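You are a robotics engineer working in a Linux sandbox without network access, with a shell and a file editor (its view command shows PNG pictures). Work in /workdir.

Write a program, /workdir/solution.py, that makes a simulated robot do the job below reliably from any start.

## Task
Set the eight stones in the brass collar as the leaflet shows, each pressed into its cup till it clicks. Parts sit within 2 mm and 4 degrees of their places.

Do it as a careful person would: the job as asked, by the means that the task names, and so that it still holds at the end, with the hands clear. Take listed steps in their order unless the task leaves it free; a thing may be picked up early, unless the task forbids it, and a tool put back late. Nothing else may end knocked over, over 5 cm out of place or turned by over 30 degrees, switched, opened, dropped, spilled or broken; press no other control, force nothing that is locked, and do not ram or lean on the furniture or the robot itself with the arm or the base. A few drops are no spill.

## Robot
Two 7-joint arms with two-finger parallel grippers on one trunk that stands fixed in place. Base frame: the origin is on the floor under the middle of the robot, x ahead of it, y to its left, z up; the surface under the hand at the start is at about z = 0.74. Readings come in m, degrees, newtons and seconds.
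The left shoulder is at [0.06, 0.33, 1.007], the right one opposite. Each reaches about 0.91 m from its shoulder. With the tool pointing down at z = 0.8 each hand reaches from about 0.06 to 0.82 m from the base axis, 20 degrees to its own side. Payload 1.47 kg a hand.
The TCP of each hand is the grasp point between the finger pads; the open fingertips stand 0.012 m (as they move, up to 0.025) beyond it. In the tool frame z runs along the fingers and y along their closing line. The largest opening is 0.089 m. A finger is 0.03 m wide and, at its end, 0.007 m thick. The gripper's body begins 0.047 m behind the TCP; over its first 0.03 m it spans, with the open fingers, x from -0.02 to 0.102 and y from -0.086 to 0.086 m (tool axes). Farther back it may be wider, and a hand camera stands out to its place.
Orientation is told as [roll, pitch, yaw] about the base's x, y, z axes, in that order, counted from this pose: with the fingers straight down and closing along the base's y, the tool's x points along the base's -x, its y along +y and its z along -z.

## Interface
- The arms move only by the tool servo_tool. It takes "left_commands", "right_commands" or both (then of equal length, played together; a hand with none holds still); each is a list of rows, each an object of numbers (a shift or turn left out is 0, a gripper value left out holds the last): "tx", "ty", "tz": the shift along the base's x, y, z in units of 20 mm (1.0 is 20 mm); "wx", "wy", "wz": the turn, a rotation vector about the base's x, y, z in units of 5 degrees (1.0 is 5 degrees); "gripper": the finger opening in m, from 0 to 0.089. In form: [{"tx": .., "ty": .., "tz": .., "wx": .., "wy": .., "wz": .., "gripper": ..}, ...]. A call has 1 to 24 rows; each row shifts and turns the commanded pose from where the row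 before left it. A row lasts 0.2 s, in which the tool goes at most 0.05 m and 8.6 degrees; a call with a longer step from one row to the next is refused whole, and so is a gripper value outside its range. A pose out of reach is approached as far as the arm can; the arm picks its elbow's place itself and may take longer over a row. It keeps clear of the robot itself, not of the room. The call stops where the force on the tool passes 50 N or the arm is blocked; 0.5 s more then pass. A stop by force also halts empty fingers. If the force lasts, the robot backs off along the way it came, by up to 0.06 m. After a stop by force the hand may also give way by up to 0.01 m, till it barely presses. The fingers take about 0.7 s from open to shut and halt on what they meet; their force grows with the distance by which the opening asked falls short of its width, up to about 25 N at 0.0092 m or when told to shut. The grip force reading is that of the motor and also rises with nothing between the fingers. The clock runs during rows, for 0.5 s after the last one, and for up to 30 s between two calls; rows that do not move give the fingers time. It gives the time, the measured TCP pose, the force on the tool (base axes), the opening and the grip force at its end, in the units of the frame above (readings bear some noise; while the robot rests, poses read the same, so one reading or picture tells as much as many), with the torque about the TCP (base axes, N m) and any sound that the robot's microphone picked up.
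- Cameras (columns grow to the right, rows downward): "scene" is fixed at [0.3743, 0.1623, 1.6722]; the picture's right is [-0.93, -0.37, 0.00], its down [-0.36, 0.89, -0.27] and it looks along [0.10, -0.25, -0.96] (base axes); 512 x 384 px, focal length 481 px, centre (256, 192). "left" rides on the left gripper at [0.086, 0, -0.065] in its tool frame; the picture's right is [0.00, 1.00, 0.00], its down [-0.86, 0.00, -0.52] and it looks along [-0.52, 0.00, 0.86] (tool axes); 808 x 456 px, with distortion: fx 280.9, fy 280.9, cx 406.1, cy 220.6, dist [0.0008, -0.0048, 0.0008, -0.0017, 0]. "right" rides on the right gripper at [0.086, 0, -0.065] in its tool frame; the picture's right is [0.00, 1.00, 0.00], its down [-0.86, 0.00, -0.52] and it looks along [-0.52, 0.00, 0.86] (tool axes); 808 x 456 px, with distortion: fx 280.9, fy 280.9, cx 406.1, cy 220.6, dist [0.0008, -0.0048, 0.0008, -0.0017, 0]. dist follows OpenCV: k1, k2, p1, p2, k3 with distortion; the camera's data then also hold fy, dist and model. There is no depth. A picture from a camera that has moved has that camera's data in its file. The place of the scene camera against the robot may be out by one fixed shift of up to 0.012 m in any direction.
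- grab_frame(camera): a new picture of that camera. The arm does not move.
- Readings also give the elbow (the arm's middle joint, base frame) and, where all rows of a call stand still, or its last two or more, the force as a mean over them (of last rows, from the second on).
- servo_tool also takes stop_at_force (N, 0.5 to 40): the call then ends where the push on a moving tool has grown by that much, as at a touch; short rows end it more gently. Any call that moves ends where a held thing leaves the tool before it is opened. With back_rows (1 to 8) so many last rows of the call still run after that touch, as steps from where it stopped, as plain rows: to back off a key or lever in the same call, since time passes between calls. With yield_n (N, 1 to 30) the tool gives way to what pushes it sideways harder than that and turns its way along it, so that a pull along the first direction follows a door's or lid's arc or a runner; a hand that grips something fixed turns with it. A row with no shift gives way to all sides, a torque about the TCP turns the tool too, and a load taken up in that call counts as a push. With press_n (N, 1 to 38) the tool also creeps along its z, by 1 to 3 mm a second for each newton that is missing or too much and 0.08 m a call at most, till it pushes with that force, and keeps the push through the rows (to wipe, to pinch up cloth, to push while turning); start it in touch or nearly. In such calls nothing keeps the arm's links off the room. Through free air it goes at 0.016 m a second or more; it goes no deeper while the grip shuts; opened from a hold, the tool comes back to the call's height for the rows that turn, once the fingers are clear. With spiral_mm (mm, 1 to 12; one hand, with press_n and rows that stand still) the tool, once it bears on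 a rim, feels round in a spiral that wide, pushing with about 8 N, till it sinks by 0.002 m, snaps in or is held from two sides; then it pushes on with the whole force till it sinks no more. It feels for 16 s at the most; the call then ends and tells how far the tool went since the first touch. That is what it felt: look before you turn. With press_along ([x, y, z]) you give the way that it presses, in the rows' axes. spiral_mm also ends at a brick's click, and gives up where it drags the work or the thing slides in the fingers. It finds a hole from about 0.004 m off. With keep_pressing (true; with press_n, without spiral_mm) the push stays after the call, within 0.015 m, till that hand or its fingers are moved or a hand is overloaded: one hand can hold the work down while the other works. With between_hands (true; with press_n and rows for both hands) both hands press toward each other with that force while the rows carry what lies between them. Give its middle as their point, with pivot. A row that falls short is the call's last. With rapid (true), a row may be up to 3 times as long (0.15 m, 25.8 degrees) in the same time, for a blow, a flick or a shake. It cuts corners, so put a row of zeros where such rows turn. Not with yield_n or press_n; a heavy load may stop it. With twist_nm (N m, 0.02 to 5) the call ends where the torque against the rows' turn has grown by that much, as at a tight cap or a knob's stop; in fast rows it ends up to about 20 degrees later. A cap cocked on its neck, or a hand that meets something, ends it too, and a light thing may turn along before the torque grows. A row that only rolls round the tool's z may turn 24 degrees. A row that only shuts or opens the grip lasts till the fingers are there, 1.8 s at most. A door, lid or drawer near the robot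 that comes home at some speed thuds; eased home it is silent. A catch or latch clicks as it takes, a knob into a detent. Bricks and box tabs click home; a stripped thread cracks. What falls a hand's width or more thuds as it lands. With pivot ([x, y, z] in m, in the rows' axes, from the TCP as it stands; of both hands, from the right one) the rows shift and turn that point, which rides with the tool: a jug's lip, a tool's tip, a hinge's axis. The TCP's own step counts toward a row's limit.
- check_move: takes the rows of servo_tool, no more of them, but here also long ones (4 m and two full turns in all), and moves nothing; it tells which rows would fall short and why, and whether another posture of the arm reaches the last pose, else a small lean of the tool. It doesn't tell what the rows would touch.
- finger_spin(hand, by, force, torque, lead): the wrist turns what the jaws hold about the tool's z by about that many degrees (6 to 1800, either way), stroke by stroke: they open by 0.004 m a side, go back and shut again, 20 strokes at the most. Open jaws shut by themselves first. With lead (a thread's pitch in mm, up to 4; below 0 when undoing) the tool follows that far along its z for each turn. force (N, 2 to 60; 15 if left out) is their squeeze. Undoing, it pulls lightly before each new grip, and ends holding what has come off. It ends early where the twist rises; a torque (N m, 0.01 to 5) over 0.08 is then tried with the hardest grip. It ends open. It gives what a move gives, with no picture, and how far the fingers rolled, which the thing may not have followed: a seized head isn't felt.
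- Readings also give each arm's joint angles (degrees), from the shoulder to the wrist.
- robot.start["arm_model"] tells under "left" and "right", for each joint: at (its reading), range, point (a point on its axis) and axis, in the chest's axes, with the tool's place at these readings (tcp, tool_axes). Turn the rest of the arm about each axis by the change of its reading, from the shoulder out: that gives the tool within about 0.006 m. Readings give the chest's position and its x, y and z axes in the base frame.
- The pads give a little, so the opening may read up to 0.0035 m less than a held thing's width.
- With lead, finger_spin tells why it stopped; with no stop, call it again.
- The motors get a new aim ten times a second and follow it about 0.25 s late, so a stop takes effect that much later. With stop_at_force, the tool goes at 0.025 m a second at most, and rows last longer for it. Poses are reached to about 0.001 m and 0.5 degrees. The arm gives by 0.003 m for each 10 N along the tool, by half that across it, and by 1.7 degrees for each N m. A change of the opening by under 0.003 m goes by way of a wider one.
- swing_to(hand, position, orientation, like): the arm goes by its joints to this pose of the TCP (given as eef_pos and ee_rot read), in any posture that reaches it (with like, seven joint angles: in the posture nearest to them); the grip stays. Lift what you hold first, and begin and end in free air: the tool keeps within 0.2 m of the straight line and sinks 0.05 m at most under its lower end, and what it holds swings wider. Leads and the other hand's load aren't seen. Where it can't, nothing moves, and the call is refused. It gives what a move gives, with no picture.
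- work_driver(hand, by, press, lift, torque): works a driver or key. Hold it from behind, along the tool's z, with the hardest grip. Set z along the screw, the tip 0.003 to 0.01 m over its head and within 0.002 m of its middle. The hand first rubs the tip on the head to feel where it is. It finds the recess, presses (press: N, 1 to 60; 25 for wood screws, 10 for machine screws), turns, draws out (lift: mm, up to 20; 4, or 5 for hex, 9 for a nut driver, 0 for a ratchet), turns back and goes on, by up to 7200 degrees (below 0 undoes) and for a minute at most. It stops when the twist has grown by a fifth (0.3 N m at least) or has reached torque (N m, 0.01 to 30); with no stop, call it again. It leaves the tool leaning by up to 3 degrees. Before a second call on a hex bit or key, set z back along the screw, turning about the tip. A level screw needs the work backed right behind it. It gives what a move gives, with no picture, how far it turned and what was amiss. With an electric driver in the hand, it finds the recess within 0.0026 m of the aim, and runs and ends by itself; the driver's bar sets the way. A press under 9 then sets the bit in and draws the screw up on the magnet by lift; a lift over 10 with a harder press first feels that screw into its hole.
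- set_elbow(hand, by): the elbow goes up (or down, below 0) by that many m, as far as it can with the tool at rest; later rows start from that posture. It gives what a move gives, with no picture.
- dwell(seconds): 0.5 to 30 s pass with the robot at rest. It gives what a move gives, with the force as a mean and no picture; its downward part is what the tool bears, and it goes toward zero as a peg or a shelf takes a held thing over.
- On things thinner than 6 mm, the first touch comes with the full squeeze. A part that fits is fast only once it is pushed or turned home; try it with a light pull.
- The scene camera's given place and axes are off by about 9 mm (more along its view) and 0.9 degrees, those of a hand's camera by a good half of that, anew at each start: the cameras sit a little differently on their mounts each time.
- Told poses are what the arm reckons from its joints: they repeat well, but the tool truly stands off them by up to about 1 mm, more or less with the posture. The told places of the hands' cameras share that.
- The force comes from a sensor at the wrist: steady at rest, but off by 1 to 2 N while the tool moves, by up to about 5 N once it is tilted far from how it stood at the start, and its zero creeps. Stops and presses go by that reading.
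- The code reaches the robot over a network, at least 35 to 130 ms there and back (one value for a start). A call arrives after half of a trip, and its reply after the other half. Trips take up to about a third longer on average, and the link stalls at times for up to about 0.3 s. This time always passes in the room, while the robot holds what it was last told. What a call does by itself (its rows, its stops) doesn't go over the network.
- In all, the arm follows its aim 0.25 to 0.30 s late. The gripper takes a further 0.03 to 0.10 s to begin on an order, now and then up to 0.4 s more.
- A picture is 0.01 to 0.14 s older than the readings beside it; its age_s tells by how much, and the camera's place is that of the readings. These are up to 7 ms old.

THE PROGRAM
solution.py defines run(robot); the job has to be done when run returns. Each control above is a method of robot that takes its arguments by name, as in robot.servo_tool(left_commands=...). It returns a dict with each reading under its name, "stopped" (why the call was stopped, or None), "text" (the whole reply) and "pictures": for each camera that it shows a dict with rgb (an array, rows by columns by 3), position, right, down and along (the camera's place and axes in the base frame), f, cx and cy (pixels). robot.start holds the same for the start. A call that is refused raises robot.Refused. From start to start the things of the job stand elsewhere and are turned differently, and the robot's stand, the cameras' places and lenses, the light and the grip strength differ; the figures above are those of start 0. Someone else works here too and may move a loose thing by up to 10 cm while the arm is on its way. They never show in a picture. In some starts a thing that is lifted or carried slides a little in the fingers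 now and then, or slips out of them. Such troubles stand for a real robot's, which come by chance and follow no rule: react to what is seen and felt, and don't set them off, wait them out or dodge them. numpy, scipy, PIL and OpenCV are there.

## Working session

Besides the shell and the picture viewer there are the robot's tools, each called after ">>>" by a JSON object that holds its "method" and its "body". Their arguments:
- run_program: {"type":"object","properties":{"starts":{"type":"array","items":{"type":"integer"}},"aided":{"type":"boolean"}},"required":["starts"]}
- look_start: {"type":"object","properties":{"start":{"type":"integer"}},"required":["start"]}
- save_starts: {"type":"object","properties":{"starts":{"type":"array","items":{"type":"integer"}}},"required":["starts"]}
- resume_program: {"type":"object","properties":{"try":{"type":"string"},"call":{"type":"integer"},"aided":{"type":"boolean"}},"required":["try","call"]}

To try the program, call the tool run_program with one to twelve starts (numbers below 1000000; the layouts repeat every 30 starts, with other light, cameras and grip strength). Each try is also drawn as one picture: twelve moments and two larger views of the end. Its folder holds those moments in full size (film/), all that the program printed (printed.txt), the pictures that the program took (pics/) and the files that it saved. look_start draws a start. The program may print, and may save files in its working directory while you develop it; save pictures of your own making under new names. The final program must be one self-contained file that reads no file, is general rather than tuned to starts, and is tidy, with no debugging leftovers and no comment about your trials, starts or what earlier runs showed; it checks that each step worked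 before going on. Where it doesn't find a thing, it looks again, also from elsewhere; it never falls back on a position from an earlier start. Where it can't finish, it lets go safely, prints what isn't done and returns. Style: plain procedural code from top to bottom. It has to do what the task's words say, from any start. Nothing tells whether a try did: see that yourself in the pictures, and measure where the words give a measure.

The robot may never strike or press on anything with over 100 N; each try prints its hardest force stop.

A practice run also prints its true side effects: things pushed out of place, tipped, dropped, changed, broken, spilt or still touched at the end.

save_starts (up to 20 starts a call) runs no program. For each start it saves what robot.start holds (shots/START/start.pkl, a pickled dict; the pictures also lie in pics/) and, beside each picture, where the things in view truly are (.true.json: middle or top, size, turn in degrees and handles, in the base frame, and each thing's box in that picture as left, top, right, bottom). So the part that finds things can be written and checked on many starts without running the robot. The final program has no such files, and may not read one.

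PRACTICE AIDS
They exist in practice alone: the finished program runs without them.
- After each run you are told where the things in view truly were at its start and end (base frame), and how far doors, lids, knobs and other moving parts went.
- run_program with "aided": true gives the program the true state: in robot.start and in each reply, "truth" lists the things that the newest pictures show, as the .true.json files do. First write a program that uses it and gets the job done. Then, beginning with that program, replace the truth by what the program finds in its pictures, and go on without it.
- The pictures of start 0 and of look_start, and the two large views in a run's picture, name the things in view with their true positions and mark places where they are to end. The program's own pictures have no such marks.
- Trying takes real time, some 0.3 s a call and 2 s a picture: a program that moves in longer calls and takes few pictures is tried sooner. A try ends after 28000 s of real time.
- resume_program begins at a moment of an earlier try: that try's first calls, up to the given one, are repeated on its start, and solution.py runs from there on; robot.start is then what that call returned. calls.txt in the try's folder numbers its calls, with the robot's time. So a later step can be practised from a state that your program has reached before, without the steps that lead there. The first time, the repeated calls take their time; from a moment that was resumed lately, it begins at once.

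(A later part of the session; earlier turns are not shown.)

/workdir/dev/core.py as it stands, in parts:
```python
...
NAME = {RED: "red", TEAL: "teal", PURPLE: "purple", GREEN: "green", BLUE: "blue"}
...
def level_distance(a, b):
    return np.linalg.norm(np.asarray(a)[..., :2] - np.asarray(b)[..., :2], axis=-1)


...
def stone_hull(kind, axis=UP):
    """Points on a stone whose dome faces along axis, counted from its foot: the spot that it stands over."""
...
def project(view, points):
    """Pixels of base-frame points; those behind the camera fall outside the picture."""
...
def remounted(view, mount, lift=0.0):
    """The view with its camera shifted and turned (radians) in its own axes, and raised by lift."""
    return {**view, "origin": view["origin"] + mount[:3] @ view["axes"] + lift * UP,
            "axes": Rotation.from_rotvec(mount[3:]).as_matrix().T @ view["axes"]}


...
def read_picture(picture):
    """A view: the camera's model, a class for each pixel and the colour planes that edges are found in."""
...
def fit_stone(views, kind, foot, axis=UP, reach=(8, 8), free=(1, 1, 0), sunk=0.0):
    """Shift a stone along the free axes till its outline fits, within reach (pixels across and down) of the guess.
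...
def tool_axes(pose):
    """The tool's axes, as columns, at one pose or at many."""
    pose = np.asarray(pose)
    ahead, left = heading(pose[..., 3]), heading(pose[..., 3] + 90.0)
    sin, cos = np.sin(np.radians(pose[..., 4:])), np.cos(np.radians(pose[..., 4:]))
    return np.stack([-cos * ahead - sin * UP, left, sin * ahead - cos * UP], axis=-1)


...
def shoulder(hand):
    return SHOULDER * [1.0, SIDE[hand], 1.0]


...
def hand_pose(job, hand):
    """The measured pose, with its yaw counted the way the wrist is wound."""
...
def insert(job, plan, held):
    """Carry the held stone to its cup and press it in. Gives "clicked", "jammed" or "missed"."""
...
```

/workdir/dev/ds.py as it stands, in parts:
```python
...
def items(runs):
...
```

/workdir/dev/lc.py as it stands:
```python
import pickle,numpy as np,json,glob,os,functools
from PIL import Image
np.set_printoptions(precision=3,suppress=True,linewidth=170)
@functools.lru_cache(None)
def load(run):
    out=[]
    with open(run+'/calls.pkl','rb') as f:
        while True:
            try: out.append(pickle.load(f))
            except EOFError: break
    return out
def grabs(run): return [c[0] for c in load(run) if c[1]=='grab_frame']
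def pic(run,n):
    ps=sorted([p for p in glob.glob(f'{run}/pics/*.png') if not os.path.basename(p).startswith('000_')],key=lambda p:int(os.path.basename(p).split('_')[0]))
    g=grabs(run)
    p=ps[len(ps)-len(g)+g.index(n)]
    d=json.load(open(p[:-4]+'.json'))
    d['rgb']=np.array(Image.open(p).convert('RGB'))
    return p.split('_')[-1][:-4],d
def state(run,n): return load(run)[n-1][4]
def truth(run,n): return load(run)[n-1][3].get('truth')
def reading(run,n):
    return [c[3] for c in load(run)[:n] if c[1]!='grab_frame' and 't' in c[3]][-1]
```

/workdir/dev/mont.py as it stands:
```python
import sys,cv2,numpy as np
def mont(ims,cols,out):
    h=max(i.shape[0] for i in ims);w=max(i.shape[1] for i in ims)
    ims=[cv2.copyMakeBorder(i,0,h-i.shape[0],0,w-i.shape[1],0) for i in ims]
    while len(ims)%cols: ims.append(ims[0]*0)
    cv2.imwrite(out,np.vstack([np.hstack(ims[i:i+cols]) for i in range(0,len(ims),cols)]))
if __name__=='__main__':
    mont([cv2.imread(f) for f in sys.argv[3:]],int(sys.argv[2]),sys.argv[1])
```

View /workdir/runs/011_start9/film.png

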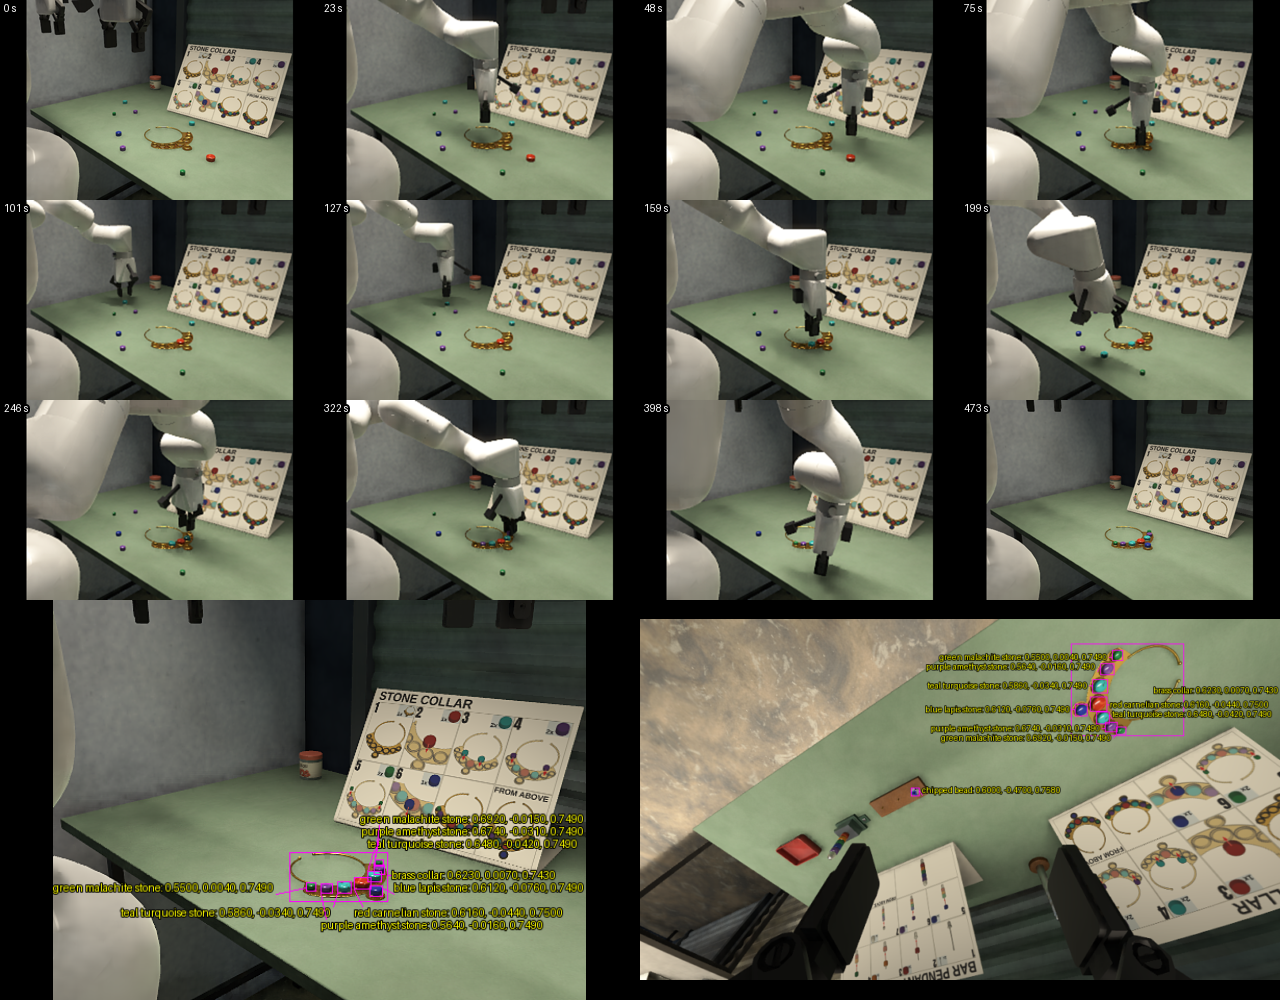

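```bash
cd /workdir/runs && sh -c 'rng(){ awk -v a=$2 -v b=$3 "\$1>=a && \$1<=b" $1/notes.txt | grep -v " elbow " | cut -c1-230; echo; }; rng 011_start17 260 350; rng 011_start7 142 175; rng 011_start7 325 357; rng 011_start9 175 202'
```

```text
262 collar [615.6 5.1 347.0] [0.021 0.294 -0.501 2.0 1.2 -0.016] 127 0.248
262 seated [[5 0.388 0.612 0.8]]
262 PLAN green left None [30.0 0.007 0.002 2.0] 6.2 [0.804 0.066 0.772 -1.4 30.0] [0.494 -0.002 0.772 20.1 30.0]
265 lie [[[0. 0. 1.0] 0.52 0. 0.22]] 0.933
265 PLAN green left None [30.0 0.007 0.002 2.0] 6.1 [0.802 0.066 0.772 -1.4 30.0] [0.494 -0.002 0.772 20.1 30.0]
269 low [1.8 0.117 -1.0] 0.78 0.742
274 held 0. [4.7 1.6 35.8] [-6.9 1.2 4.0] 0.709 0.
277 FAILED pick
281 collar NOT FOUND
281 PLAN green left None [-22.0 -0.006 0.002 1.0] 7.1 [0.811 0.067 0.771 166.7 -22.0] [0.503 0.003 0.771 44.1 -22.0]
282    ! servo_tool [left hand out of reach, approached as far as the arm can: row 5 (row 5: the arm is stretched; short by 0.005 m and 7.0 degrees)]
285    ! servo_tool [left hand out of reach, approached as far as the arm can: row 1 (row 1: the arm is stretched; short by 0.002 m and 6.0 degrees)]
287 lie [[[0. 0. 1.0] 0.169 -3.0 0.467]] 0.971
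287 PLAN green left None [-35.0 -0.008 0.002 3.0] 7.4 [0.811 0.067 0.771 178.9 -35.0] [0.505 0.006 0.771 50.1 -35.0]
288    ! servo_tool [left hand out of reach, approached as far as the arm can: row 1 (row 1: the arm is stretched; short by 0.002 m and 6.0 degrees)]
288 FAILED pick
292 collar NOT FOUND
292 PLAN green left None [-22.0 -0.006 0.002 1.0] 7.3 [0.812 0.067 0.771 157.7 -22.0] [0.503 0.003 0.771 44.1 -22.0]
293    ! servo_tool [left hand out of reach, approached as far as the arm can: row 1 (row 1: the arm is stretched; short by 0.006 m and 7.0 degrees)]
296    ! servo_tool [left hand out of reach, approached as far as the arm can: row 1 (row 1: the arm is stretched; short by 0.003 m and 6.0 degrees)]
298 lie [[[0. 0. 1.0] 0.126 -3.0 0.432]] 0.992
298 PLAN green left None [-35.0 -0.008 0.002 3.0] 7.5 [0.812 0.07 0.771 157.9 -35.0] [0.505 0.006 0.771 50.1 -35.0]
299    ! servo_tool [left hand out of reach, approached as far as the arm can: row 1 (row 1: the arm is stretched; short by 0.003 m and 6.0 degrees)]
299 FAILED pick
302 collar NOT FOUND
302 PLAN green left None [30.0 0.007 0.002 2.0] 7.4 [0.81 0.066 0.772 -1.3 30.0] [0.494 -0.002 0.772 20.1 30.0]
305 lie [[[0. 0. 1.0] 0.535 0. 0.235]] 0.892
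305 PLAN green left None [30.0 0.007 0.002 2.0] 7.4 [0.809 0.067 0.772 -1.2 30.0] [0.494 -0.002 0.772 20.1 30.0]
310 low [3.2 0.185 -1.9] 0.891 0.683
310 FAILED pick
315 collar NOT FOUND
315 PLAN green left None [-35.0 -0.008 0.002 3.0] 7.5 [0.809 0.072 0.771 136.8 -35.0] [0.505 0.006 0.771 50.1 -35.0]
316    ! servo_tool [left hand out of reach, approached as far as the arm can: row 4 (row 4: the arm is stretched; short by 0.004 m and 7.0 degrees)]
319    ! servo_tool [left hand out of reach, approached as far as the arm can: row 1 (row 1: the arm is stretched; short by 0.002 m and 7.0 degrees)]
322    ! servo_tool [left hand out of reach, approached as far as the arm can: row 1 (row 1: the arm is stretched; short by 0.002 m and 6.0 degrees)]
324 lie [[[0. 0. 1.0] 0.246 -5.4 1.0] [[0.309 -0.951 0.] 0.299 -6.4 1.6]] 0.925
324 PLAN green left None [-35.0 -0.008 0.002 3.0] 8.0 [0.815 0.073 0.771 137.0 -35.0] [0.505 0.006 0.771 50.1 -35.0]
325    ! servo_tool [left hand out of reach, approached as far as the arm can: row 1 (row 1: the arm is stretched; short by 0.003 m and 6.0 degrees)]
325 FAILED pick
329 collar NOT FOUND
329 PLAN green left None [30.0 0.007 0.002 2.0] 7.7 [0.809 0.063 0.772 19.7 30.0] [0.494 -0.002 0.772 20.1 30.0]
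335 lie [[[0. 0. 1.0] 0.406 -0.285 0.163]] 0.942
335 PLAN green left None [30.0 0.007 0.002 2.0] 7.8 [0.811 0.064 0.772 19.8 30.0] [0.494 -0.002 0.772 20.1 30.0]
341 low [-0.126 0.406 0.073] 0.328 0.75
345 held 0.014 [9.6 1.7 30.8] [0.204 1.5 -0.118] 0.46 0.542
350    ! servo_tool [stopped in row 10 (left hand): the force on the tool changed by as much as was asked; the commanded pose now lies on the row's line, as far along as t]

143 collar [611.1 -100.3 87.7] [-0.041 0.093 -0.215 -3.8 0.179 -0.25] 197 0.234
143 seated [[1 0.027 0.781 0.892]]
143 PLAN purple right 4 [0. 0. 0.005 0.] 0.166 [0.517 -0.316 0.77 -67.3 0.] [0.67 -0.037 0.772 -34.3 0.]
154 lie [[[0. 0. 1.0] 0.28 -0.131 0.006]] 0.936
154 PLAN purple right 4 [0. 0. 0.005 0.] 0.167 [0.519 -0.316 0.77 -67.3 0.] [0.67 -0.037 0.772 -34.3 0.]
158 low [4.6 -3.5 0.] 0.999 0.
158 FAILED pick
163 collar NOT FOUND
163 PLAN purple right 4 [0. 0. 0.005 0.] 0.157 [0.493 -0.242 0.77 -57.5 0.] [0.67 -0.037 0.772 -34.3 0.]
173 lie [[[0. 0. 1.0] 0.254 -0.08 -0.03]] 0.931
173 PLAN purple right 4 [0. 0. 0.005 0.] 0.157 [0.493 -0.242 0.77 -57.5 0.] [0.67 -0.037 0.772 -34.3 0.]

325 low [0.377 0.063 0.] 0.392 0.95
329 held 0.02 [0.467 -0.661 30.4] [-0.128 -0.728 0.] 0.435 0.958
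333 collar [611.3 -101.1 88.1] [0.014 0.051 -0.137 -1.7 0.337 -0.85] 123 0.221
333 inhand -0.385 0.578 0.825 to cup [0.065 1.1 27.6]
336 collar [611.1 -101.3 88.1] [0.011 0.169 -0.291 -0.699 -0.624 -0.445] 87 0.245
336 inhand 0.273 0.528 0.825 to cup [0.315 0.129 7.9]
341 press 0.003  [1.3 1.2 3.1] [-2.2 -0.6 8.1]
345 collar NOT FOUND
350 collar [610.3 -98.9 87.7] [0.035 0.185 -0.035 -2.4 0.946 -2.5] 119 0.233
350 seated [[7 0.579 0.712 0.867]]
353 collar [610.6 -98.2 87.5] [-0.044 -0.111 0.174 -2.3 0.477 -0.839] 148 0.242
353 seated [[0 0.561 0.565 0.9] [2 0.333 0.572 0.933] [1 0.701 0.932 0.9] [4 0.803 0.519 0.95] [3 0.945 1.1 0.9] [5 0.765 0.822 0.675] [6 0.676 0.208 0.783] [7 0.457 0.459 0.892]]

176 low [0.492 0.256 0.] 0.626 1.0
180 held 0.022 [-0.133 -0.409 30.3] [0.215 -0.578 0.] 0.511 0.742
185 collar [624.5 39.2 262.3] [0.033 0.238 -0.452 2.3 0.147 -2.2] 188 0.267
185 inhand -0.091 0.61 0.275 to cup [-0.598 -0.772 27.9]
188 collar [624.7 39.3 262.2] [-0.011 0.142 -0.257 3.3 -0.079 -0.315] 169 0.356
188 inhand 0.184 0.784 0.392 to cup [0.389 0.031 6.7]
193 press 0.003  [0.071 0.826 2.7] [-4.3 -1.7 8.7]
197 collar NOT FOUND
202 collar [626.9 39.3 262.2] [-0.016 0.12 -0.414 1.9 -0.833 -0.867] 209 0.239
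202 seated [[1 0.677 0.657 0.892]]
202 PLAN purple right 4 [0. 0. 0.005 0.] 0.165 [0.463 0.054 0.77 -28.4 0.] [0.563 -0.018 0.772 -37.2 0.]
```

```bash
cd /workdir/dev && cat > tr.py <<'E'
from lc import *
import sys,core as K
R='../runs/'+sys.argv[1];a,b=int(sys.argv[2]),int(sys.argv[3]);names=sys.argv[4].split(',')
for n,f,k,d,j in load(R)[a-1:b]:
    h=k.get('hand') or k.get('camera') or ('left' if 'left_commands' in k else 'right' if 'right_commands' in k else None)
    if f=='grab_frame':
        print(n,'PIC',[(t['name'][:6],np.array(t['centre'])*1000,t.get('yaw')) for t in d.get('truth') or [] if any(x in t['name'] for x in names)])
    elif h: print(n,f[:5],h[0],K.hand_pose({'reading':d},h)*[1000,1000,1000,1,1],d[h+'_ft_force'],'w',d[h+'_width'],d.get('heard',''),str(d['stopped'] or '')[:30],'t',d['t'])
    else: print(n,f,d.get('heard',''))
E
python3 tr.py 011_start17 263 281 green; python3 tr.py 011_start17 303 311 green;  python3 tr.py 011_start7 336 350 blue,collar; python3 tr.py 011_start9 188 202 teal,collar
```

```text
263 servo l [804.7  66.7 811.6  -1.1  30. ] [0.5, -0.3, 0.0] w 0.0299   t 323.5
264 dwell 
265 PIC [('green ', array([679.,  63., 749.]), -103.0), ('green ', array([811.,  64., 746.]), -37.0)]
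266 servo l [802.9  66.  800.5  -1.1  30.1] [0.4, -0.4, 0.0] w 0.0299   t 327.3
267 servo l [802.8  66.7 772.3  -1.2  30.1] [0.4, -0.5, 0.2] w 0.0299   t 329.2
268 dwell 
269 PIC [('green ', array([679.,  63., 749.]), -103.0), ('green ', array([811.,  64., 746.]), -37.0)]
270 servo l [800.6  66.2 771.4  -1.2  30.1] [0.3, -0.3, 0.0] w 0.0299   t 331.4
271 servo l [800.6  66.3 771.3  -1.2  30.1] [0.4, -0.2, 0.1] w 0.0179   t 332.5
272 servo l [800.8   65.7  773.3   -1.25  30.2 ] [0.0, -0.3, 2.8] w 0.0   t 333.6
273 dwell 
274 PIC [('green ', array([679.,  63., 749.]), -103.0), ('green ', array([817.,  65., 746.]), -40.0)]
275 servo l [800.9  65.7 773.3  -1.2  30.1] [0.3, -0.1, 1.9] w 0.0   t 335.8
276 servo l [800.9  65.9 772.2  -1.2  30.4] [0.3, -0.2, 0.0] w 0.0057   t 337.3
277 servo l [801.3  66.  814.8  -1.2  30.5] [0.6, -0.5, 0.1] w 0.0057   t 338.8
278 servo l [801.4  65.9 814.1  -1.2  30.4] [0.5, -0.4, 0.4] w 0.0884   t 340.2
279 servo l [801.8  65.9 858.5  -1.2  30.4] [0.4, -0.4, -0.2] w 0.0884   t 341.7
280 dwell 
281 PIC [('green ', array([679.,  63., 749.]), -103.0), ('green ', array([818.,  65., 746.]), -40.0)]
303 servo l [809.1   66.2  813.2   -1.05  29.7 ] [0.5, -0.7, 0.4] w 0.0299   t 374.4
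304 dwell 
305 PIC [('green ', array([679.,  63., 749.]), -103.0), ('green ', array([818.,  65., 746.]), -40.0)]
306 servo l [808.     67.1   800.2    -0.901  29.6  ] [0.7, -0.4, 0.4] w 0.0299   t 377.9
307 servo l [809.3    66.7   799.     -1.45   30.001] [0.5, -0.6, 0.2] w 0.0299   t 378.8
308 servo l [809.9    66.5   770.7    -1.45   30.001] [0.3, -0.3, 0.0] w 0.0299   t 380.6
309 dwell 
310 PIC [('green ', array([679.,  63., 749.]), -103.0), ('green ', array([818.,  65., 746.]), -40.0)]
311 servo l [810.2    66.5   801.7    -1.45   30.001] [0.3, -0.2, -0.2] w 0.0299   t 383.4
336 PIC [('brass ', array([614., -65., 743.]), 178.0), ('blue l', array([616.,  17., 756.]), 165.0)]
337 servo r [616.3  17.  777.1 -84.8  -0.1] [-0.1, 0.2, -0.4] w 0.02   t 370.7
338 servo r [616.1  18.1 777.4 -84.8  -0.1] [0.0, 0.1, -0.2] w 0.02   t 371.5
339 servo r [616.   16.7 776.9 -84.8  -0. ] [0.2, 0.0, -0.2] w 0.02   t 372.3
340 servo r [617.3  17.8 777.  -84.8  -0.1] [0.1, 0.0, -0.4] w 0.02   t 373.1
341 servo r [617.6  18.6 774.4 -84.8  -0.2] [-2.2, -0.6, 8.1] w 0.02   t 375.1
342 servo r [617.7    19.2   798.2   -84.799  -0.5  ] [0.4, 0.0, -2.2] w 0.02 snap  t 376.3
343 servo r [615.3  17.2 800.7 -84.8  -0.1] [0.2, 0.3, -2.1] w 0.02   t 377.1
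344 dwell 
345 PIC [('brass ', array([612., -64., 758.]), 178.0), ('blue l', array([615.,  18., 778.]), 164.0)]
346 servo r [615.3  17.2 800.8 -84.8  -0.1] [0.3, -0.2, -2.1] w 0.02   t 379.6
347 servo r [615.8  17.8 800.8 -84.8  -0.1] [0.0, 0.2, 0.0] w 0.0255   t 380.6
348 servo r [616.4  18.3 810.3 -84.8  -0.1] [0.3, 0.0, -0.1] w 0.0255   t 381.4
349 dwell 
350 PIC [('brass ', array([613., -63., 743.]), 178.0), ('blue l', array([616.,  21., 749.]), 164.0)]
188 PIC [('brass ', array([620.,   6., 743.]), -8.0), ('teal t', array([582., -35., 749.]), 79.0), ('teal t', array([646., -44., 756.]), 47.0)]
189 servo r [644.  -43.7 777.2  -6.1   0.1] [-0.8, 0.1, 0.0] w 0.022   t 234.4
190 servo r [646.1 -44.4 778.8  -6.7   0.2] [-0.7, 0.1, -0.1] w 0.022   t 235.2
191 servo r [645.9 -44.1 777.8  -6.7   0.2] [-0.7, 0.3, 0.2] w 0.022   t 236.0
192 servo r [645.4 -43.7 777.9  -6.7   0.2] [-1.0, 0.2, 0.1] w 0.022   t 236.8
193 servo r [645.6   -43.2   774.7    -6.598   0.4  ] [-4.3, -1.7, 8.7] w 0.022   t 238.7
194 servo r [645.7   -42.9   798.3    -6.602   0.7  ] [-0.8, 0.1, -2.4] w 0.022 snap  t 239.9
195 servo r [644.6   -43.9   800.4    -7.099   0.4  ] [-1.2, -0.1, -1.8] w 0.022   t 240.7
196 dwell 
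197 PIC [('brass ', array([620.,   6., 770.]), -8.0), ('teal t', array([583., -35., 777.]), 79.0), ('teal t', array([645., -43., 778.]), 47.0)]
198 servo r [645.    -43.7   800.6    -7.099   0.4  ] [-0.8, 0.2, -1.8] w 0.022   t 243.4
199 servo r [644.9   -42.9   800.9    -7.199   0.4  ] [-1.0, 0.1, 0.4] w 0.0276   t 244.4
200 servo r [644.8   -42.4   810.5    -7.599   0.5  ] [-0.4, 0.0, -0.2] w 0.0276   t 245.2
201 dwell 
202 PIC [('brass ', array([622.,   6., 743.]), -8.0), ('teal t', array([585., -35., 749.]), 79.0), ('teal t', array([647., -43., 749.]), 47.0)]
```

```bash
cd /workdir/dev && cat > t15.py <<'E'
from lc import *
import core as K, cv2,sys
from mont import mont
R='../runs/'+sys.argv[1];kind={v:k for k,v in K.NAME.items()}[sys.argv[2]]
PAL=np.array([[0,0,0],[90,130,90],[255,255,255],[220,170,30],[255,0,0],[0,220,220],[170,0,220],[0,200,0],[0,0,255],[99,99,99]],np.uint8)
ims=[]
for n in map(int,sys.argv[3:]):
    h,d=pic(R,n); j=state(R,n)
    v=K.remounted(K.read_picture(d),j['mount'][h])
    tcp=reading(R,n)[h+'_eef_pos']
    t=min([t for t in truth(R,n) if t['name'].startswith(sys.argv[2])],key=lambda t:K.level_distance(t['centre'],tcp))
    foot=np.r_[t['centre'][:2],.74]
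    s=K.fit_stone([v],kind,foot)
    print(n,j['mount'][h]*1000,(s['foot']-foot)*1000,s['miss'],s['cover'])
    c=np.round(K.project(v,foot+.006*K.UP)).astype(int);Z=5;x0,y0=c-40
    im=cv2.resize(np.clip(d['rgb'][y0:y0+80,x0:x0+80,::-1]*1.4,0,255).astype(np.uint8),None,fx=Z,fy=Z,interpolation=cv2.INTER_CUBIC)
    for f,col in((foot,(255,0,0)),(s['foot'],(0,0,255))):
        o=cv2.convexHull(((K.project(v,f+K.stone_hull(kind))-[x0,y0]+.5)*Z).astype(np.int32));cv2.polylines(im,[o],True,col,1)
    ims.append(im)
mont(ims,4,'a.png')
E
rm -f a.png; python3 t15.py 011_start17 green 265 269 305 310 287 335 341 324; grep " cal " ../runs/011_*/notes.txt | cut -c9-200
```

```text
265 [ 2.543 -0.92  -2.102 -6.519  1.076  0.545] [-2.141  1.709  0.   ] 0.5198288444351487 0.9333333333333333
269 [ 2.543 -0.92  -2.102 -6.519  1.076  0.545] [-4.613  1.906  0.   ] 0.847730676880176 0.75
305 [ 2.543 -0.92  -2.102 -6.519  1.076  0.545] [-2.094  1.6    0.   ] 0.5471887057762135 0.8916666666666667
310 [ 2.543 -0.92  -2.102 -6.519  1.076  0.545] [-0.961  1.721  0.   ] 0.4782416901912141 0.49166666666666664
287 [ 2.543 -0.92  -2.102 -6.519  1.076  0.545] [-1.179  0.895  0.   ] 0.28226056246938747 0.9916666666666667
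335 [ 2.543 -0.92  -2.102 -6.519  1.076  0.545] [-1.614  1.22   0.   ] 0.5771259103471105 0.8916666666666667
341 [ 2.543 -0.92  -2.102 -6.519  1.076  0.545] [-1.202  1.69   0.   ] 0.3225084101290635 0.75
324 [ 2.543 -0.92  -2.102 -6.519  1.076  0.545] [-1.376  1.168  0.   ] 0.4559529427872908 0.9916666666666667
011_start1/notes.txt:18 cal left 3 [584.6 82.8 356.6] [4.3 -3.7 -1.1 -9.5 1.5 -0.131] 893 0.25 [0.149 0.135 0.038]
011_start1/notes.txt:32 cal right 3 [584.0 82.6 356.8] [-3.4 1.2 4.8 -0.413 15.7 8.8] 883 0.245 [0.164 0.065 0.1]
011_start17/notes.txt:20 cal left 3 [616.5 6.3 346.9] [2.5 -0.92 -2.1 -6.5 1.1 0.545] 911 0.243 [0.082 0.136 0.075]
011_start17/notes.txt:34 cal right 3 [616.9 5.5 346.7] [1.4 3.5 0.149 -7.4 8.6 4.1] 906 0.237 [0.178 0.239 0.06]
011_start2/notes.txt:19 cal left 3 [582.1 -66.0 84.5] [-2.3 2.0 -0.739 -11.0 0.555 -0.324] 893 0.256 [0.14 0.122 0.118]
011_start2/notes.txt:32 cal right 3 [581.9 -63.6 85.6] [1.3 -1.5 -12.8 1.1 9.6 4.8] 932 0.236 [0.052 0.12 0.099]
011_start23/notes.txt:19 cal left 3 [662.1 58.5 89.5] [2.8 6.7 -2.8 -10.4 9.2 4.0] 888 0.247 [0.247 0.063 0.202]
011_start23/notes.txt:32 cal right 3 [661.6 58.2 89.6] [-8.1 2.4 -3.8 12.1 7.5 -0.497] 907 0.27 [0.106 0.148 0.105]
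011_start7/notes.txt:19 cal left 3 [610.1 -99.8 88.5] [-3.9 -1.9 -14.3 -5.4 1.1 0.627] 924 0.25 [0.212 0.16 0.21]
011_start7/notes.txt:34 cal right 3 [609.6 -100.7 88.1] [0.303 1.7 -6.2 -10.7 6.8 5.0] 918 0.241 [0.02 0.048 0.041]
011_start9/notes.txt:18 cal left 3 [623.8 40.1 262.5] [0.663 -2.4 -2.9 9.7 -2.3 -1.7] 903 0.25 [0.104 0.205 0.106]
011_start9/notes.txt:31 cal right 3 [625.0 39.7 262.1] [0.354 -2.6 0.227 -3.8 -9.9 -4.8] 883 0.247 [0.214 0.205 0.184]
```

View /workdir/dev/a.png

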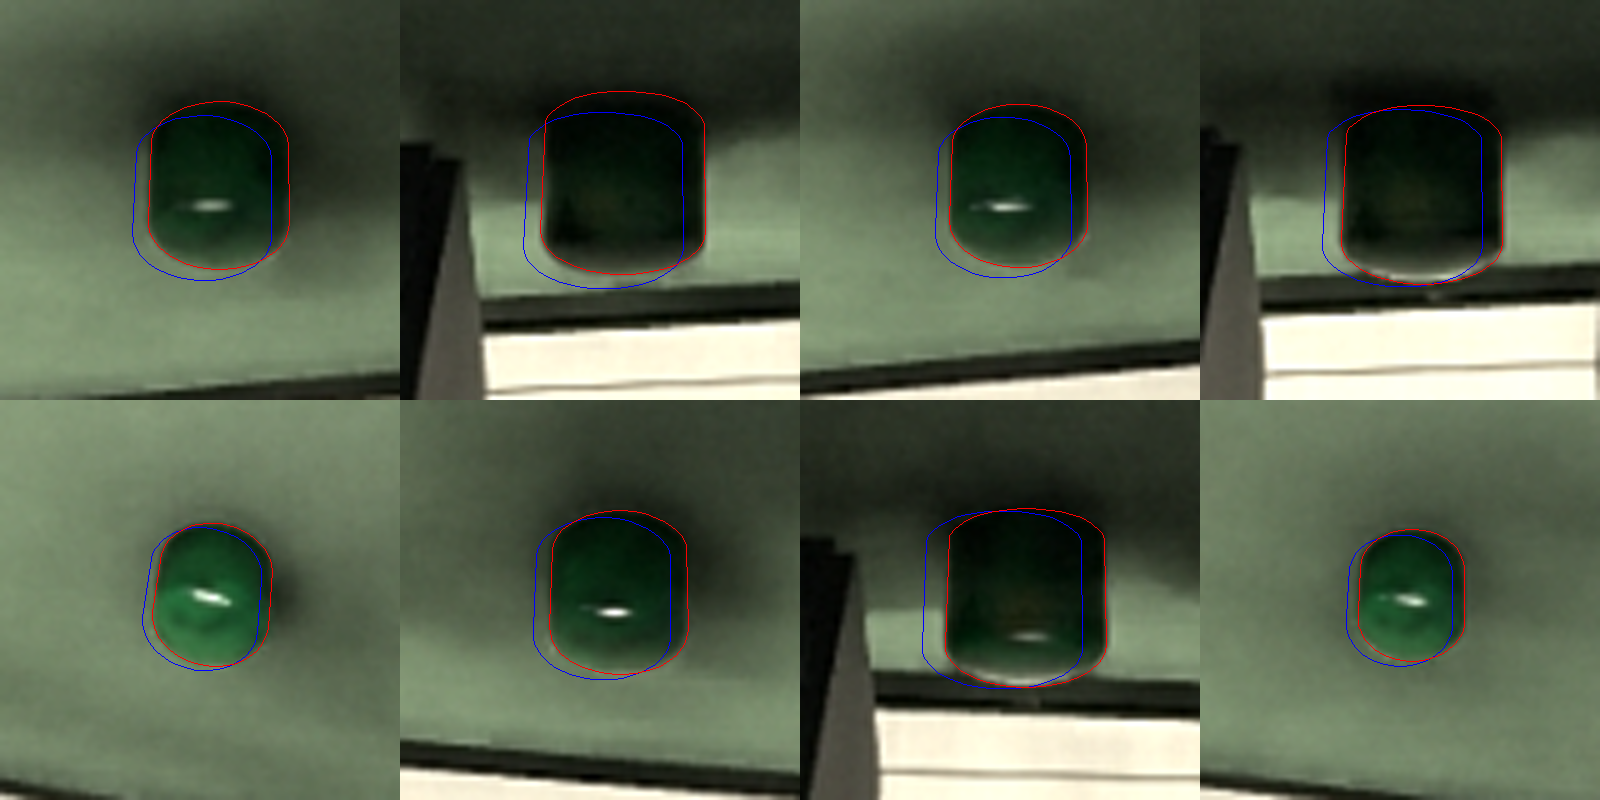

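```bash
cd /workdir/dev && cat > t16.py <<'E'
from lc import *
import core as K
def reach(h,p):
    along=K.tool_axes(p)[:,2];arm=p[:3]-K.WRIST_BACK*along-K.shoulder(h);ax=arm@along
    return np.hypot(ax,np.linalg.norm(arm-ax*along)-K.WRIST_OFFSET)
R='../runs/011_start17'
for n in (263,267,279,282,283,285,288,293,316,333,339):
    c=load(R)[n-1];d=c[3]
    if 't' not in d: continue
    p=K.hand_pose({'reading':d},'left');print(n,c[1],len(c[2].get('left_commands',[])),p,d['left_ee_rot'],f'{reach("left",p):.3f}',d['left_joint angles'])
print(load(R)[281][3]['text'][-900:])
import pickle
st=pickle.load(open('../shots/17/start.pkl','rb'));print([j['range'] for j in st['arm_model']['left']['joints']] if 'joints' in st['arm_model']['left'] else st['arm_model']['left'])
# max reach used elsewhere
M=[]
for R in sorted(glob.glob('../runs/011_*')):
    for n,f,k,d,j in load(R):
        if f=='servo_tool':
            h='left' if 'left_commands' in k else 'right';p=K.hand_pose({'reading':d},h);M.append((reach(h,p),R[8:],n,p[4],d[h+'_joint angles'][3]))
print(sorted(M)[::-1][:60:6])
E
python3 t16.py
```

```text
263 servo_tool 16 [ 0.805  0.067  0.812 -1.1   30.   ] [0.0, -30.0, -1.1] 0.607 [31.9, 60.1, -17.5, 64.5, 5.5, 29.0, -158.7]
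267 servo_tool 6 [ 0.803  0.067  0.772 -1.2   30.1  ] [0.0, -30.1, -1.2] 0.607 [32.3, 64.2, -18.2, 64.2, 7.5, 25.5, -159.0]
279 servo_tool 4 [ 0.802  0.066  0.859 -1.2   30.4  ] [0.0, -30.4, -1.2] 0.604 [32.6, 55.1, -18.1, 65.9, 4.9, 32.2, -159.0]
282 servo_tool 24 [ 0.804  0.079  0.85  24.485 22.6  ] [-0.3, -22.6, 24.6] 0.648 [29.3, 72.3, -23.6, 30.6, 6.3, 63.1, -132.8]
283 dwell 0 [ 0.805  0.079  0.851 24.385 22.6  ] [-0.3, -22.6, 24.5] 0.648 [29.3, 72.2, -23.6, 30.7, 6.3, 63.0, -132.9]
285 servo_tool 22 [ 0.804  0.08   0.851 25.362 22.3  ] [-0.1, -22.3, 25.4] 0.649 [27.1, 77.0, -22.8, 20.7, 5.7, 68.3, -131.4]
288 servo_tool 24 [ 0.803  0.08   0.851 25.9   22.2  ] [0.0, -22.2, 25.9] 0.649 [27.1, 77.2, -22.9, 20.4, 5.7, 68.7, -130.8]
293 servo_tool 20 [ 0.802  0.081  0.858 25.926 21.7  ] [-0.2, -21.7, 26.0] 0.650 [26.7, 76.7, -22.5, 19.8, 5.9, 69.9, -131.3]
316 servo_tool 22 [ 0.801  0.059  0.852 17.884 21.101] [-0.6, -21.1, 18.1] 0.650 [26.1, 74.5, -11.4, 24.2, -3.0, 65.5, -136.6]
333 servo_tool 3 [ 0.809  0.064  0.812 19.9   30.4  ] [0.0, -30.4, 19.9] 0.632 [32.8, 67.4, -19.5, 49.1, -6.2, 43.8, -128.0]
339 servo_tool 6 [ 0.81   0.064  0.771 19.95  30.   ] [0.3, -30.0, 19.8] 0.635 [31.8, 72.6, -18.9, 45.7, -6.5, 42.6, -126.9]
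t: 346.9
left_eef_pos: [0.8045, 0.0791, 0.8504]
left_ee_rot: [-0.3, -22.6, 24.6]
left_ft_force: [0.4, -0.3, -0.2]
left_torque: [0.06, 0.05, 0.03]
left_width: 0.0299
left_finger_force: 0.0
left_joint angles: [29.3, 72.3, -23.6, 30.6, 6.3, 63.1, -132.8]
left_elbow: [0.326, 0.205, 1.0502]
left hand out of reach, approached as far as the arm can: row 5 (row 5: the arm is stretched; short by 0.005 m and 7.0 degrees)
right_eef_pos: [0.5005, -0.2799, 1.1484]
right_ee_rot: [-0.1, 0.2, -30.2]
right_ft_force: [-0.4, -0.3, -0.1]
right_torque: [0.05, -0.05, -0.01]
right_width: 0.0876
right_finger_force: 0.1
right_joint angles: [32.7, -4.9, -24.5, 91.9, -2.0, 92.8, -141.6]
right_elbow: [0.0912, -0.3361, 1.3029]
left joints allow a turn about the tool's z of: [50.0, -310.0]
chest position: [0.0001, -0.0001, 1.007]
chest axes: [[1.0, 0.0, 0.0], [0.0, 1.0, 0.0], [0.0, 0.0, 1.0]]
{'at': [39.83, -12.09, -13.35, 120.81, -2.93, 71.0, -152.27], 'range': [[-175.0, 175.0], [-116.0, 118.0], [-175.0, 175.0], [-3.0, 181.0], [-175.0, 175.0], [-95.0, 178.0], [-175.0, 175.0]], 'point': [[0.06, 0.33, 0.0], [0.06, 0.33, 0.0], [0.0129, 0.3693, 0.2865], [0.059, 0.3466, 0.2972], [0.3698, 0.1878, 0.2588], [0.3698, 0.1878, 0.2588], [0.4371, 0.1524, 0.1618]], 'axis': [[0.0, 0.0, -1.0], [0.6405, 0.768, 0.0], [0.1609, -0.1342, -0.9778], [0.4498, 0.8918, -0.0484], [-0.8369, 0.4398, 0.3258], [0.4651, 0.8852, 0.0], [0.0003, -0.0001, 1.0]], 'slides': [False, False, False, False, False, False, False], 'tcp': [0.437, 0.1525, 0.012], 'tool_axes': [[-1.0, -0.0001, 0.0003], [-0.0001, 1.0, 0.0001], [-0.0003, 0.0001, -1.0]]}
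[(np.float64(0.6504351787412211), '011_start17', 325, np.float64(20.301391447753574), 25.3), (np.float64(0.6495040300832466), '011_start17', 293, np.float64(21.700119919902072), 19.8), (np.float64(0.6488848462405485), '011_start17', 327, np.float64(20.400000000000002), 21.3), (np.float64(0.6345267263136158), '011_start17', 337, np.float64(29.90033940264201), 46.6), (np.float64(0.6319691458415385), '011_start17', 333, np.float64(30.400000000000006), 49.1), (np.float64(0.628337994153504), '011_start23', 268, np.float64(-0.10000015230859391), 50.6), (np.float64(0.6263973100127882), '011_start17', 142, np.float64(-8.100012173298543), 52.3), (np.float64(0.6259528592592271), '011_start17', 144, np.float64(-8.200012319485348), 52.6), (np.float64(0.6184932838617679), '011_start17', 212, np.float64(-0.10000015230859392), 57.0), (np.float64(0.6180352124214858), '011_start17', 224, np.float64(-0.0), 57.5)]
```

```bash
cd /workdir/dev && cat > t17.py <<'E'
from lc import *
import core as K,sys
for R,a,b in (('011_start7',330,342),('011_start9',182,194),('011_start9',50,62),('011_start2',55,65)):
    prev={}
    for n,f,k,d,j in load('../runs/'+R)[:b]:
        if f=='servo_tool' and n>=a:
            h='left' if 'left_commands' in k else 'right';rows=k[h+'_commands']
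            cmd=np.array([[r.get(x,0) for x in('tx','ty','tz','wx','wy','wz')] for r in rows]).sum(0)*[20,20,20,5,5,5]
            print(n,len(rows),k.get('stop_at_force'),'cmd',cmd.round(1),'got',((np.array(d[h+'_eef_pos'])-prev[h+'_eef_pos'])*1000).round(1),(np.array(d[h+'_ee_rot'])-prev[h+'_ee_rot']).round(1),(np.array(d[h+'_joint angles'])-prev[h+'_joint angles']).round(1))
        elif f=='dwell' and n>=a: print(n,'dwell',((np.array(d[h+'_eef_pos'])-prev[h+'_eef_pos'])*1000).round(1))
        if 't' in d and 'left_eef_pos' in d: prev=d
    print()
E
python3 t17.py
```

```text
330 3 None cmd [ 0.5 -0.4 28.   0.   0.1 -0. ] got [-0.4 -0.6 27.9] [0. 0. 0.] [ 1.5  3.  -2.1 -0.1 -1.5  3.2  0.9]
331 8 None cmd [138.5 -34.2   2.   -0.1  -0.1 -55.5] got [139.  -34.2   1.7] [  0.1   0.1 -55.4] [-12.8 -19.5  -7.4 -29.5  11.5  15.   42.4]
332 dwell [-0.2  0.4 -0.1]
334 5 5 cmd [  1.    0.1 -21.2   0.1   0.    0.2] got [  1.4  -0.5 -20.6] [0. 0. 0.] [-1.4 -1.3  2.3  0.2 -0.6 -2.4  0.2]
335 dwell [-0.2  0.3 -0.1]
337 1 8 cmd [ 0.1  0.3 -1.9  0.   0.   0. ] got [ 0.1 -0.1 -2.1] [0. 0. 0.] [ 0.  -0.2  0.1  0.   0.1 -0.2 -0.1]
338 1 8 cmd [-0.   0.4  0.2  0.   0.   0. ] got [-0.2  1.1  0.3] [0. 0. 0.] [ 0.  -0.1  0.  -0.2  0.1  0.1  0.1]
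339 1 8 cmd [ 0.2 -0.7 -0.1  0.   0.   0. ] got [-0.1 -1.4 -0.5] [ 0.  -0.1  0. ] [ 0.   0.1 -0.1  0.3  0.  -0.1 -0.1]
340 1 8 cmd [0.3 0.7 0.4 0.  0.  0. ] got [1.3 1.1 0.1] [0.  0.1 0. ] [-0.2 -0.3  0.1 -0.7  0.   0.2  0.1]
341 7 None cmd [ 0.  0. -9.  0.  0.  0.] got [ 0.3  0.8 -2.6] [0.3 0.1 0. ] [ 0.1 -0.3  0.   0.2  0.3 -0.5 -0.1]
342 3 None cmd [ 1.3  1.2 30.3  0.1  0.  -0. ] got [ 0.1  0.6 23.8] [-0.2  0.3  0. ] [ 0.4  2.  -1.1 -0.4 -0.4  2.4  0.1]

182 5 None cmd [ 81.8 -10.9   0.6   0.1   0.2  12.8] got [ 82.1 -11.    1.2] [ 0.1  0.  13.1] [ -5.9  10.    0.2 -16.4   0.1   6.4 -18.9]
183 5 None cmd [ 82.2 -11.1   1.3   0.    0.1  12.9] got [ 82.7 -10.6   1.3] [-0.2  0.1 12.9] [ -6.4  12.9   2.7 -22.4  -2.2   9.7 -16.2]
184 dwell [-0.3 -0.4 -0.3]
186 5 5 cmd [  0.6  -0.6 -21.4  -0.   -0.1   0.3] got [  0.9  -0.9 -21.1] [ 0.  -0.1  0. ] [-0.2  1.9  0.1  0.3 -0.2 -2.2  0. ]
187 dwell [ 0.   0.  -0.2]
189 1 8 cmd [-0.4  0.1 -0.7  0.   0.   0. ] got [-1.9  0.4 -1.5] [0.  0.  0.5] [ 0.  -0.2  0.1  0.5 -0.1 -0.4 -0.3]
190 1 8 cmd [ 1.5 -0.3  0.8 -0.1  0.  -0.5] got [ 2.1 -0.7  1.6] [ 0.  -0.1 -0.6] [-0.1  0.1  0.  -0.5  0.1  0.3  0.3]
191 1 8 cmd [-0.6  0.4 -0.8  0.   0.   0. ] got [-0.2  0.3 -1. ] [0. 0. 0.] [ 0.   0.2  0.   0.  -0.1 -0.1  0. ]
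192 1 8 cmd [-0.4  0.1  0.2  0.   0.   0. ] got [-0.5  0.4  0.1] [0. 0. 0.] [ 0.1 -0.1  0.   0.1  0.   0.   0.1]
193 7 None cmd [ 0.  0. -9. -0. -0.  0.] got [ 0.2  0.5 -3.2] [ 0.2 -0.2  0.1] [ 1.3  0.2 -1.9  0.2  1.8 -0.7 -1. ]
194 3 None cmd [ 0.1  0.8 29.6 -0.  -0.3  0. ] got [ 0.1  0.3 23.6] [-0.5 -0.3  0. ] [ 0.2 -2.3  0.1 -0.2 -0.7  2.4  0.6]

50 3 None cmd [ 0.3  0.1 28.   0.   0.  -0.3] got [-0.5 -0.1 28.1] [0. 0. 0.] [ 0.2 -3.1 -0.4 -0.3 -1.2  3.3  0.8]
51 7 None cmd [  9.8 121.7   2.    0.    0.    7.9] got [ 10.3 121.6   1.6] [0.2 0.  7.6] [  6.4   9.1   3.4 -16.1  -1.3   6.3   4.3]
52 dwell [ 0.  -0.3  0.1]
54 5 5 cmd [  0.2  -0.1 -20.9   0.1   0.1  -0.3] got [  0.4   0.6 -21. ] [0. 0. 0.] [-0.4  2.1  0.6  0.2  0.2 -2.3 -0.1]
55 dwell [0.1 0.  0.4]
57 1 8 cmd [-0.3 -0.  -1.2  0.   0.   0. ] got [-1.5  0.  -1.7] [0. 0. 0.] [ 0.1 -0.1  0.   0.4 -0.1 -0.4  0.1]
58 1 8 cmd [ 1.2 -0.   0.5  0.   0.   0. ] got [1.8 0.2 0.5] [0. 0. 0.] [-0.1  0.2  0.  -0.4  0.   0.2 -0.1]
59 1 8 cmd [-0.6 -0.2  0.   0.   0.   0. ] got [-0.2  0.   0.6] [0. 0. 0.] [ 0.   0.   0.  -0.1  0.   0.1  0.1]
60 1 8 cmd [-0.4 -0.2 -0.6  0.   0.   0. ] got [-0.8 -0.7 -1. ] [0. 0. 0.] [ 0.  -0.1  0.   0.4  0.  -0.2 -0.1]
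61 7 None cmd [ 0.  0. -9.  0.  0.  0.] got [ 0.3  0.5 -5.3] [-0.1 -0.1  0. ] [-0.1  0.6  0.2 -0.2  0.  -0.5  0.1]
62 1 None cmd [-0.1  0.   3.3 -0.1 -0.1  0. ] got [0. 0. 0.] [0.1 0.  0. ] [ 0.   0.   0.   0.1  0.  -0.1  0. ]

55 dwell [-0.1 -0.2  0. ]
57 5 5 cmd [  0.9  -0.5 -21.4   0.1   0.1  -0.2] got [  1.1   0.2 -20.8] [0. 0. 0.] [-0.6  2.1  0.7  0.1  0.2 -2.3 -0.2]
58 dwell [ 0.  -0.1  0.1]
60 1 8 cmd [-0.2 -0.1  0.5  0.   0.   0. ] got [0. 0. 0.] [0. 0. 0.] [0. 0. 0. 0. 0. 0. 0.]
61 1 8 cmd [-0.2 -0.1  0.5  0.   0.   0. ] got [ 0.3 -0.1  0.9] [0. 0. 0.] [ 0.  -0.1  0.   0.   0.   0.2  0.1]
62 1 8 cmd [-0.5  0.  -0.4  0.   0.   0. ] got [ 0.   0.  -0.1] [0. 0. 0.] [ 0.   0.   0.   0.   0.  -0.1  0. ]
63 1 8 cmd [-0.5  0.  -0.3  0.   0.   0. ] got [-1.2 -0.1 -0.5] [0. 0. 0.] [ 0.1 -0.2  0.   0.3  0.  -0.2  0. ]
64 7 None cmd [ 0.  0. -9.  0.  0.  0.] got [ 0.4  0.  -6.4] [-0.1  0.   0. ] [-0.2  0.8  0.3 -0.3  0.  -0.4  0. ]
65 1 None cmd [-0.3 -0.1  2.4 -0.  -0.   0. ] got [-0.9 -0.4 -0.1] [0. 0. 0.] [ 0.  -0.2  0.   0.4 -0.1 -0.2  0. ]
```

```bash
cd /workdir/dev && cat > t18.py <<'E'
from lc import *
import core as K,sys
rows_=[]
for R in sorted(glob.glob('../runs/011_*')):
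    aim={};last={}
    st=load(R)
    for n,f,k,d,j in st:
        if f=='servo_tool':
            h='left' if 'left_commands' in k else 'right';rows=k[h+'_commands']
            cmd=np.array([[r.get(x,0) for x in('tx','ty','tz')] for r in rows]).sum(0)*20
            pos=np.array(d[h+'_eef_pos'])*1000
            if h not in aim or d['stopped'] or 'out of reach' in d['text']: aim[h]=pos.copy()
            else: aim[h]=aim[h]+cmd
            e=pos-aim[h]
            if R.endswith('start7') and 300<n<342: print(n,h,len(rows),k.get('stop_at_force'),cmd.round(1),'err',e.round(1),'F',d[h+'_ft_force'])
E
python3 t18.py; grep -h "stopped in" ../runs/011_start17/calls.txt | head -2; python3 - <<'E'
import sys;sys.path.insert(0,'/workdir/dev')
from lc import *
for c in load('/workdir/runs/011_start17'):
    if c[3].get('stopped'): print(c[3]['text'][:500]);break
E
```

```text
302 right 5 5 [  0.8  -0.5 -21.7] err [-0.8  0.7 -1.5] F [0.1, 0.4, -0.2]
305 right 1 8 [-0.7  1.3 -0.9] err [-1.1  0.7 -1.3] F [0.0, 0.2, -0.1]
306 right 7 None [ 0.  0. -9.] err [-0.5  0.9  2.5] F [-2.9, -1.0, 6.6]
307 right 1 None [0.4 0.  3.5] err [-0.8  0.8 -1.1] F [0.4, 0.2, 0.6]
308 right 1 None [0 0 0] err [-0.8  0.8 -1.3] F [0.3, 0.5, -0.1]
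309 right 4 None [ 0.   0.  38.3] err [-0.9  0.5 -1. ] F [0.3, 0.3, -0.1]
312 right 4 None [-128.4   17.8   -0.1] err [-1.6  0.6 -0.7] F [-0.1, 0.0, -0.2]
313 right 4 None [-128.3   17.9    0. ] err [-1.2  1.3 -1.4] F [0.4, 0.2, 0.0]
316 right 9 None [44.1 78.4  0. ] err [-0.6  1.3 -0.4] F [0.3, 0.0, 0.0]
319 right 9 None [0. 0. 0.] err [-0.5  1.1 -1. ] F [0.0, 0.2, -0.2]
322 right 1 None [  1.4  -0.4 -12. ] err [-0.8  0.9 -0.7] F [0.0, -0.1, 0.2]
323 right 6 5 [  0.   0. -28.] err [-0.4  0.6 -1.5] F [0.1, 0.3, 0.1]
326 right 1 None [0 0 0] err [-0.6  0.7 -1.3] F [0.0, 0.2, -0.1]
327 right 1 None [0 0 0] err [-0.6  0.7 -1.2] F [0.1, 0.3, 0.3]
330 right 3 None [ 0.5 -0.4 28. ] err [-1.5  0.5 -1.3] F [0.1, 0.2, -0.5]
331 right 8 None [138.5 -34.2   2. ] err [-1.   0.5 -1.6] F [-0.2, -0.2, -0.5]
334 right 5 5 [  1.    0.1 -21.2] err [-0.8  0.4 -1. ] F [0.4, 0.0, -0.2]
337 right 1 8 [ 0.1  0.3 -1.9] err [-1.   0.2 -1.3] F [-0.1, 0.2, -0.4]
338 right 1 8 [-0.   0.4  0.2] err [-1.2  0.9 -1.2] F [0.0, 0.1, -0.2]
339 right 1 8 [ 0.2 -0.7 -0.1] err [-1.5  0.1 -1.6] F [0.2, 0.0, -0.2]
340 right 1 8 [0.3 0.7 0.4] err [-0.5  0.5 -1.9] F [0.1, 0.0, -0.4]
341 right 7 None [ 0.  0. -9.] err [-0.2  1.3  4.5] F [-2.2, -0.6, 8.1]
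t: 437.7
left_eef_pos: [0.4954, -0.0047, 0.772]
left_ee_rot: [0.1, -29.4, 20.3]
left_ft_force: [0.5, 0.1, 0.3]
left_torque: [0.04, 0.02, 0.03]
left_width: 0.014
left_finger_force: 24.2
left_joint angles: [80.2, 34.2, -38.0, 121.5, -20.7, 20.8, -91.6]
left_elbow: [0.1259, 0.1399, 1.2263]
right_eef_pos: [0.5006, -0.2799, 1.1484]
right_ee_rot: [-0.1, 0.2, -30.2]
right_ft_force: [-0.6, -0.2, 0.2]
right_torque: [0.05, -0.09, -0.01]
right_width: 0.0876
right_finger_force: 0.0
right_joint angles: [32.6
```

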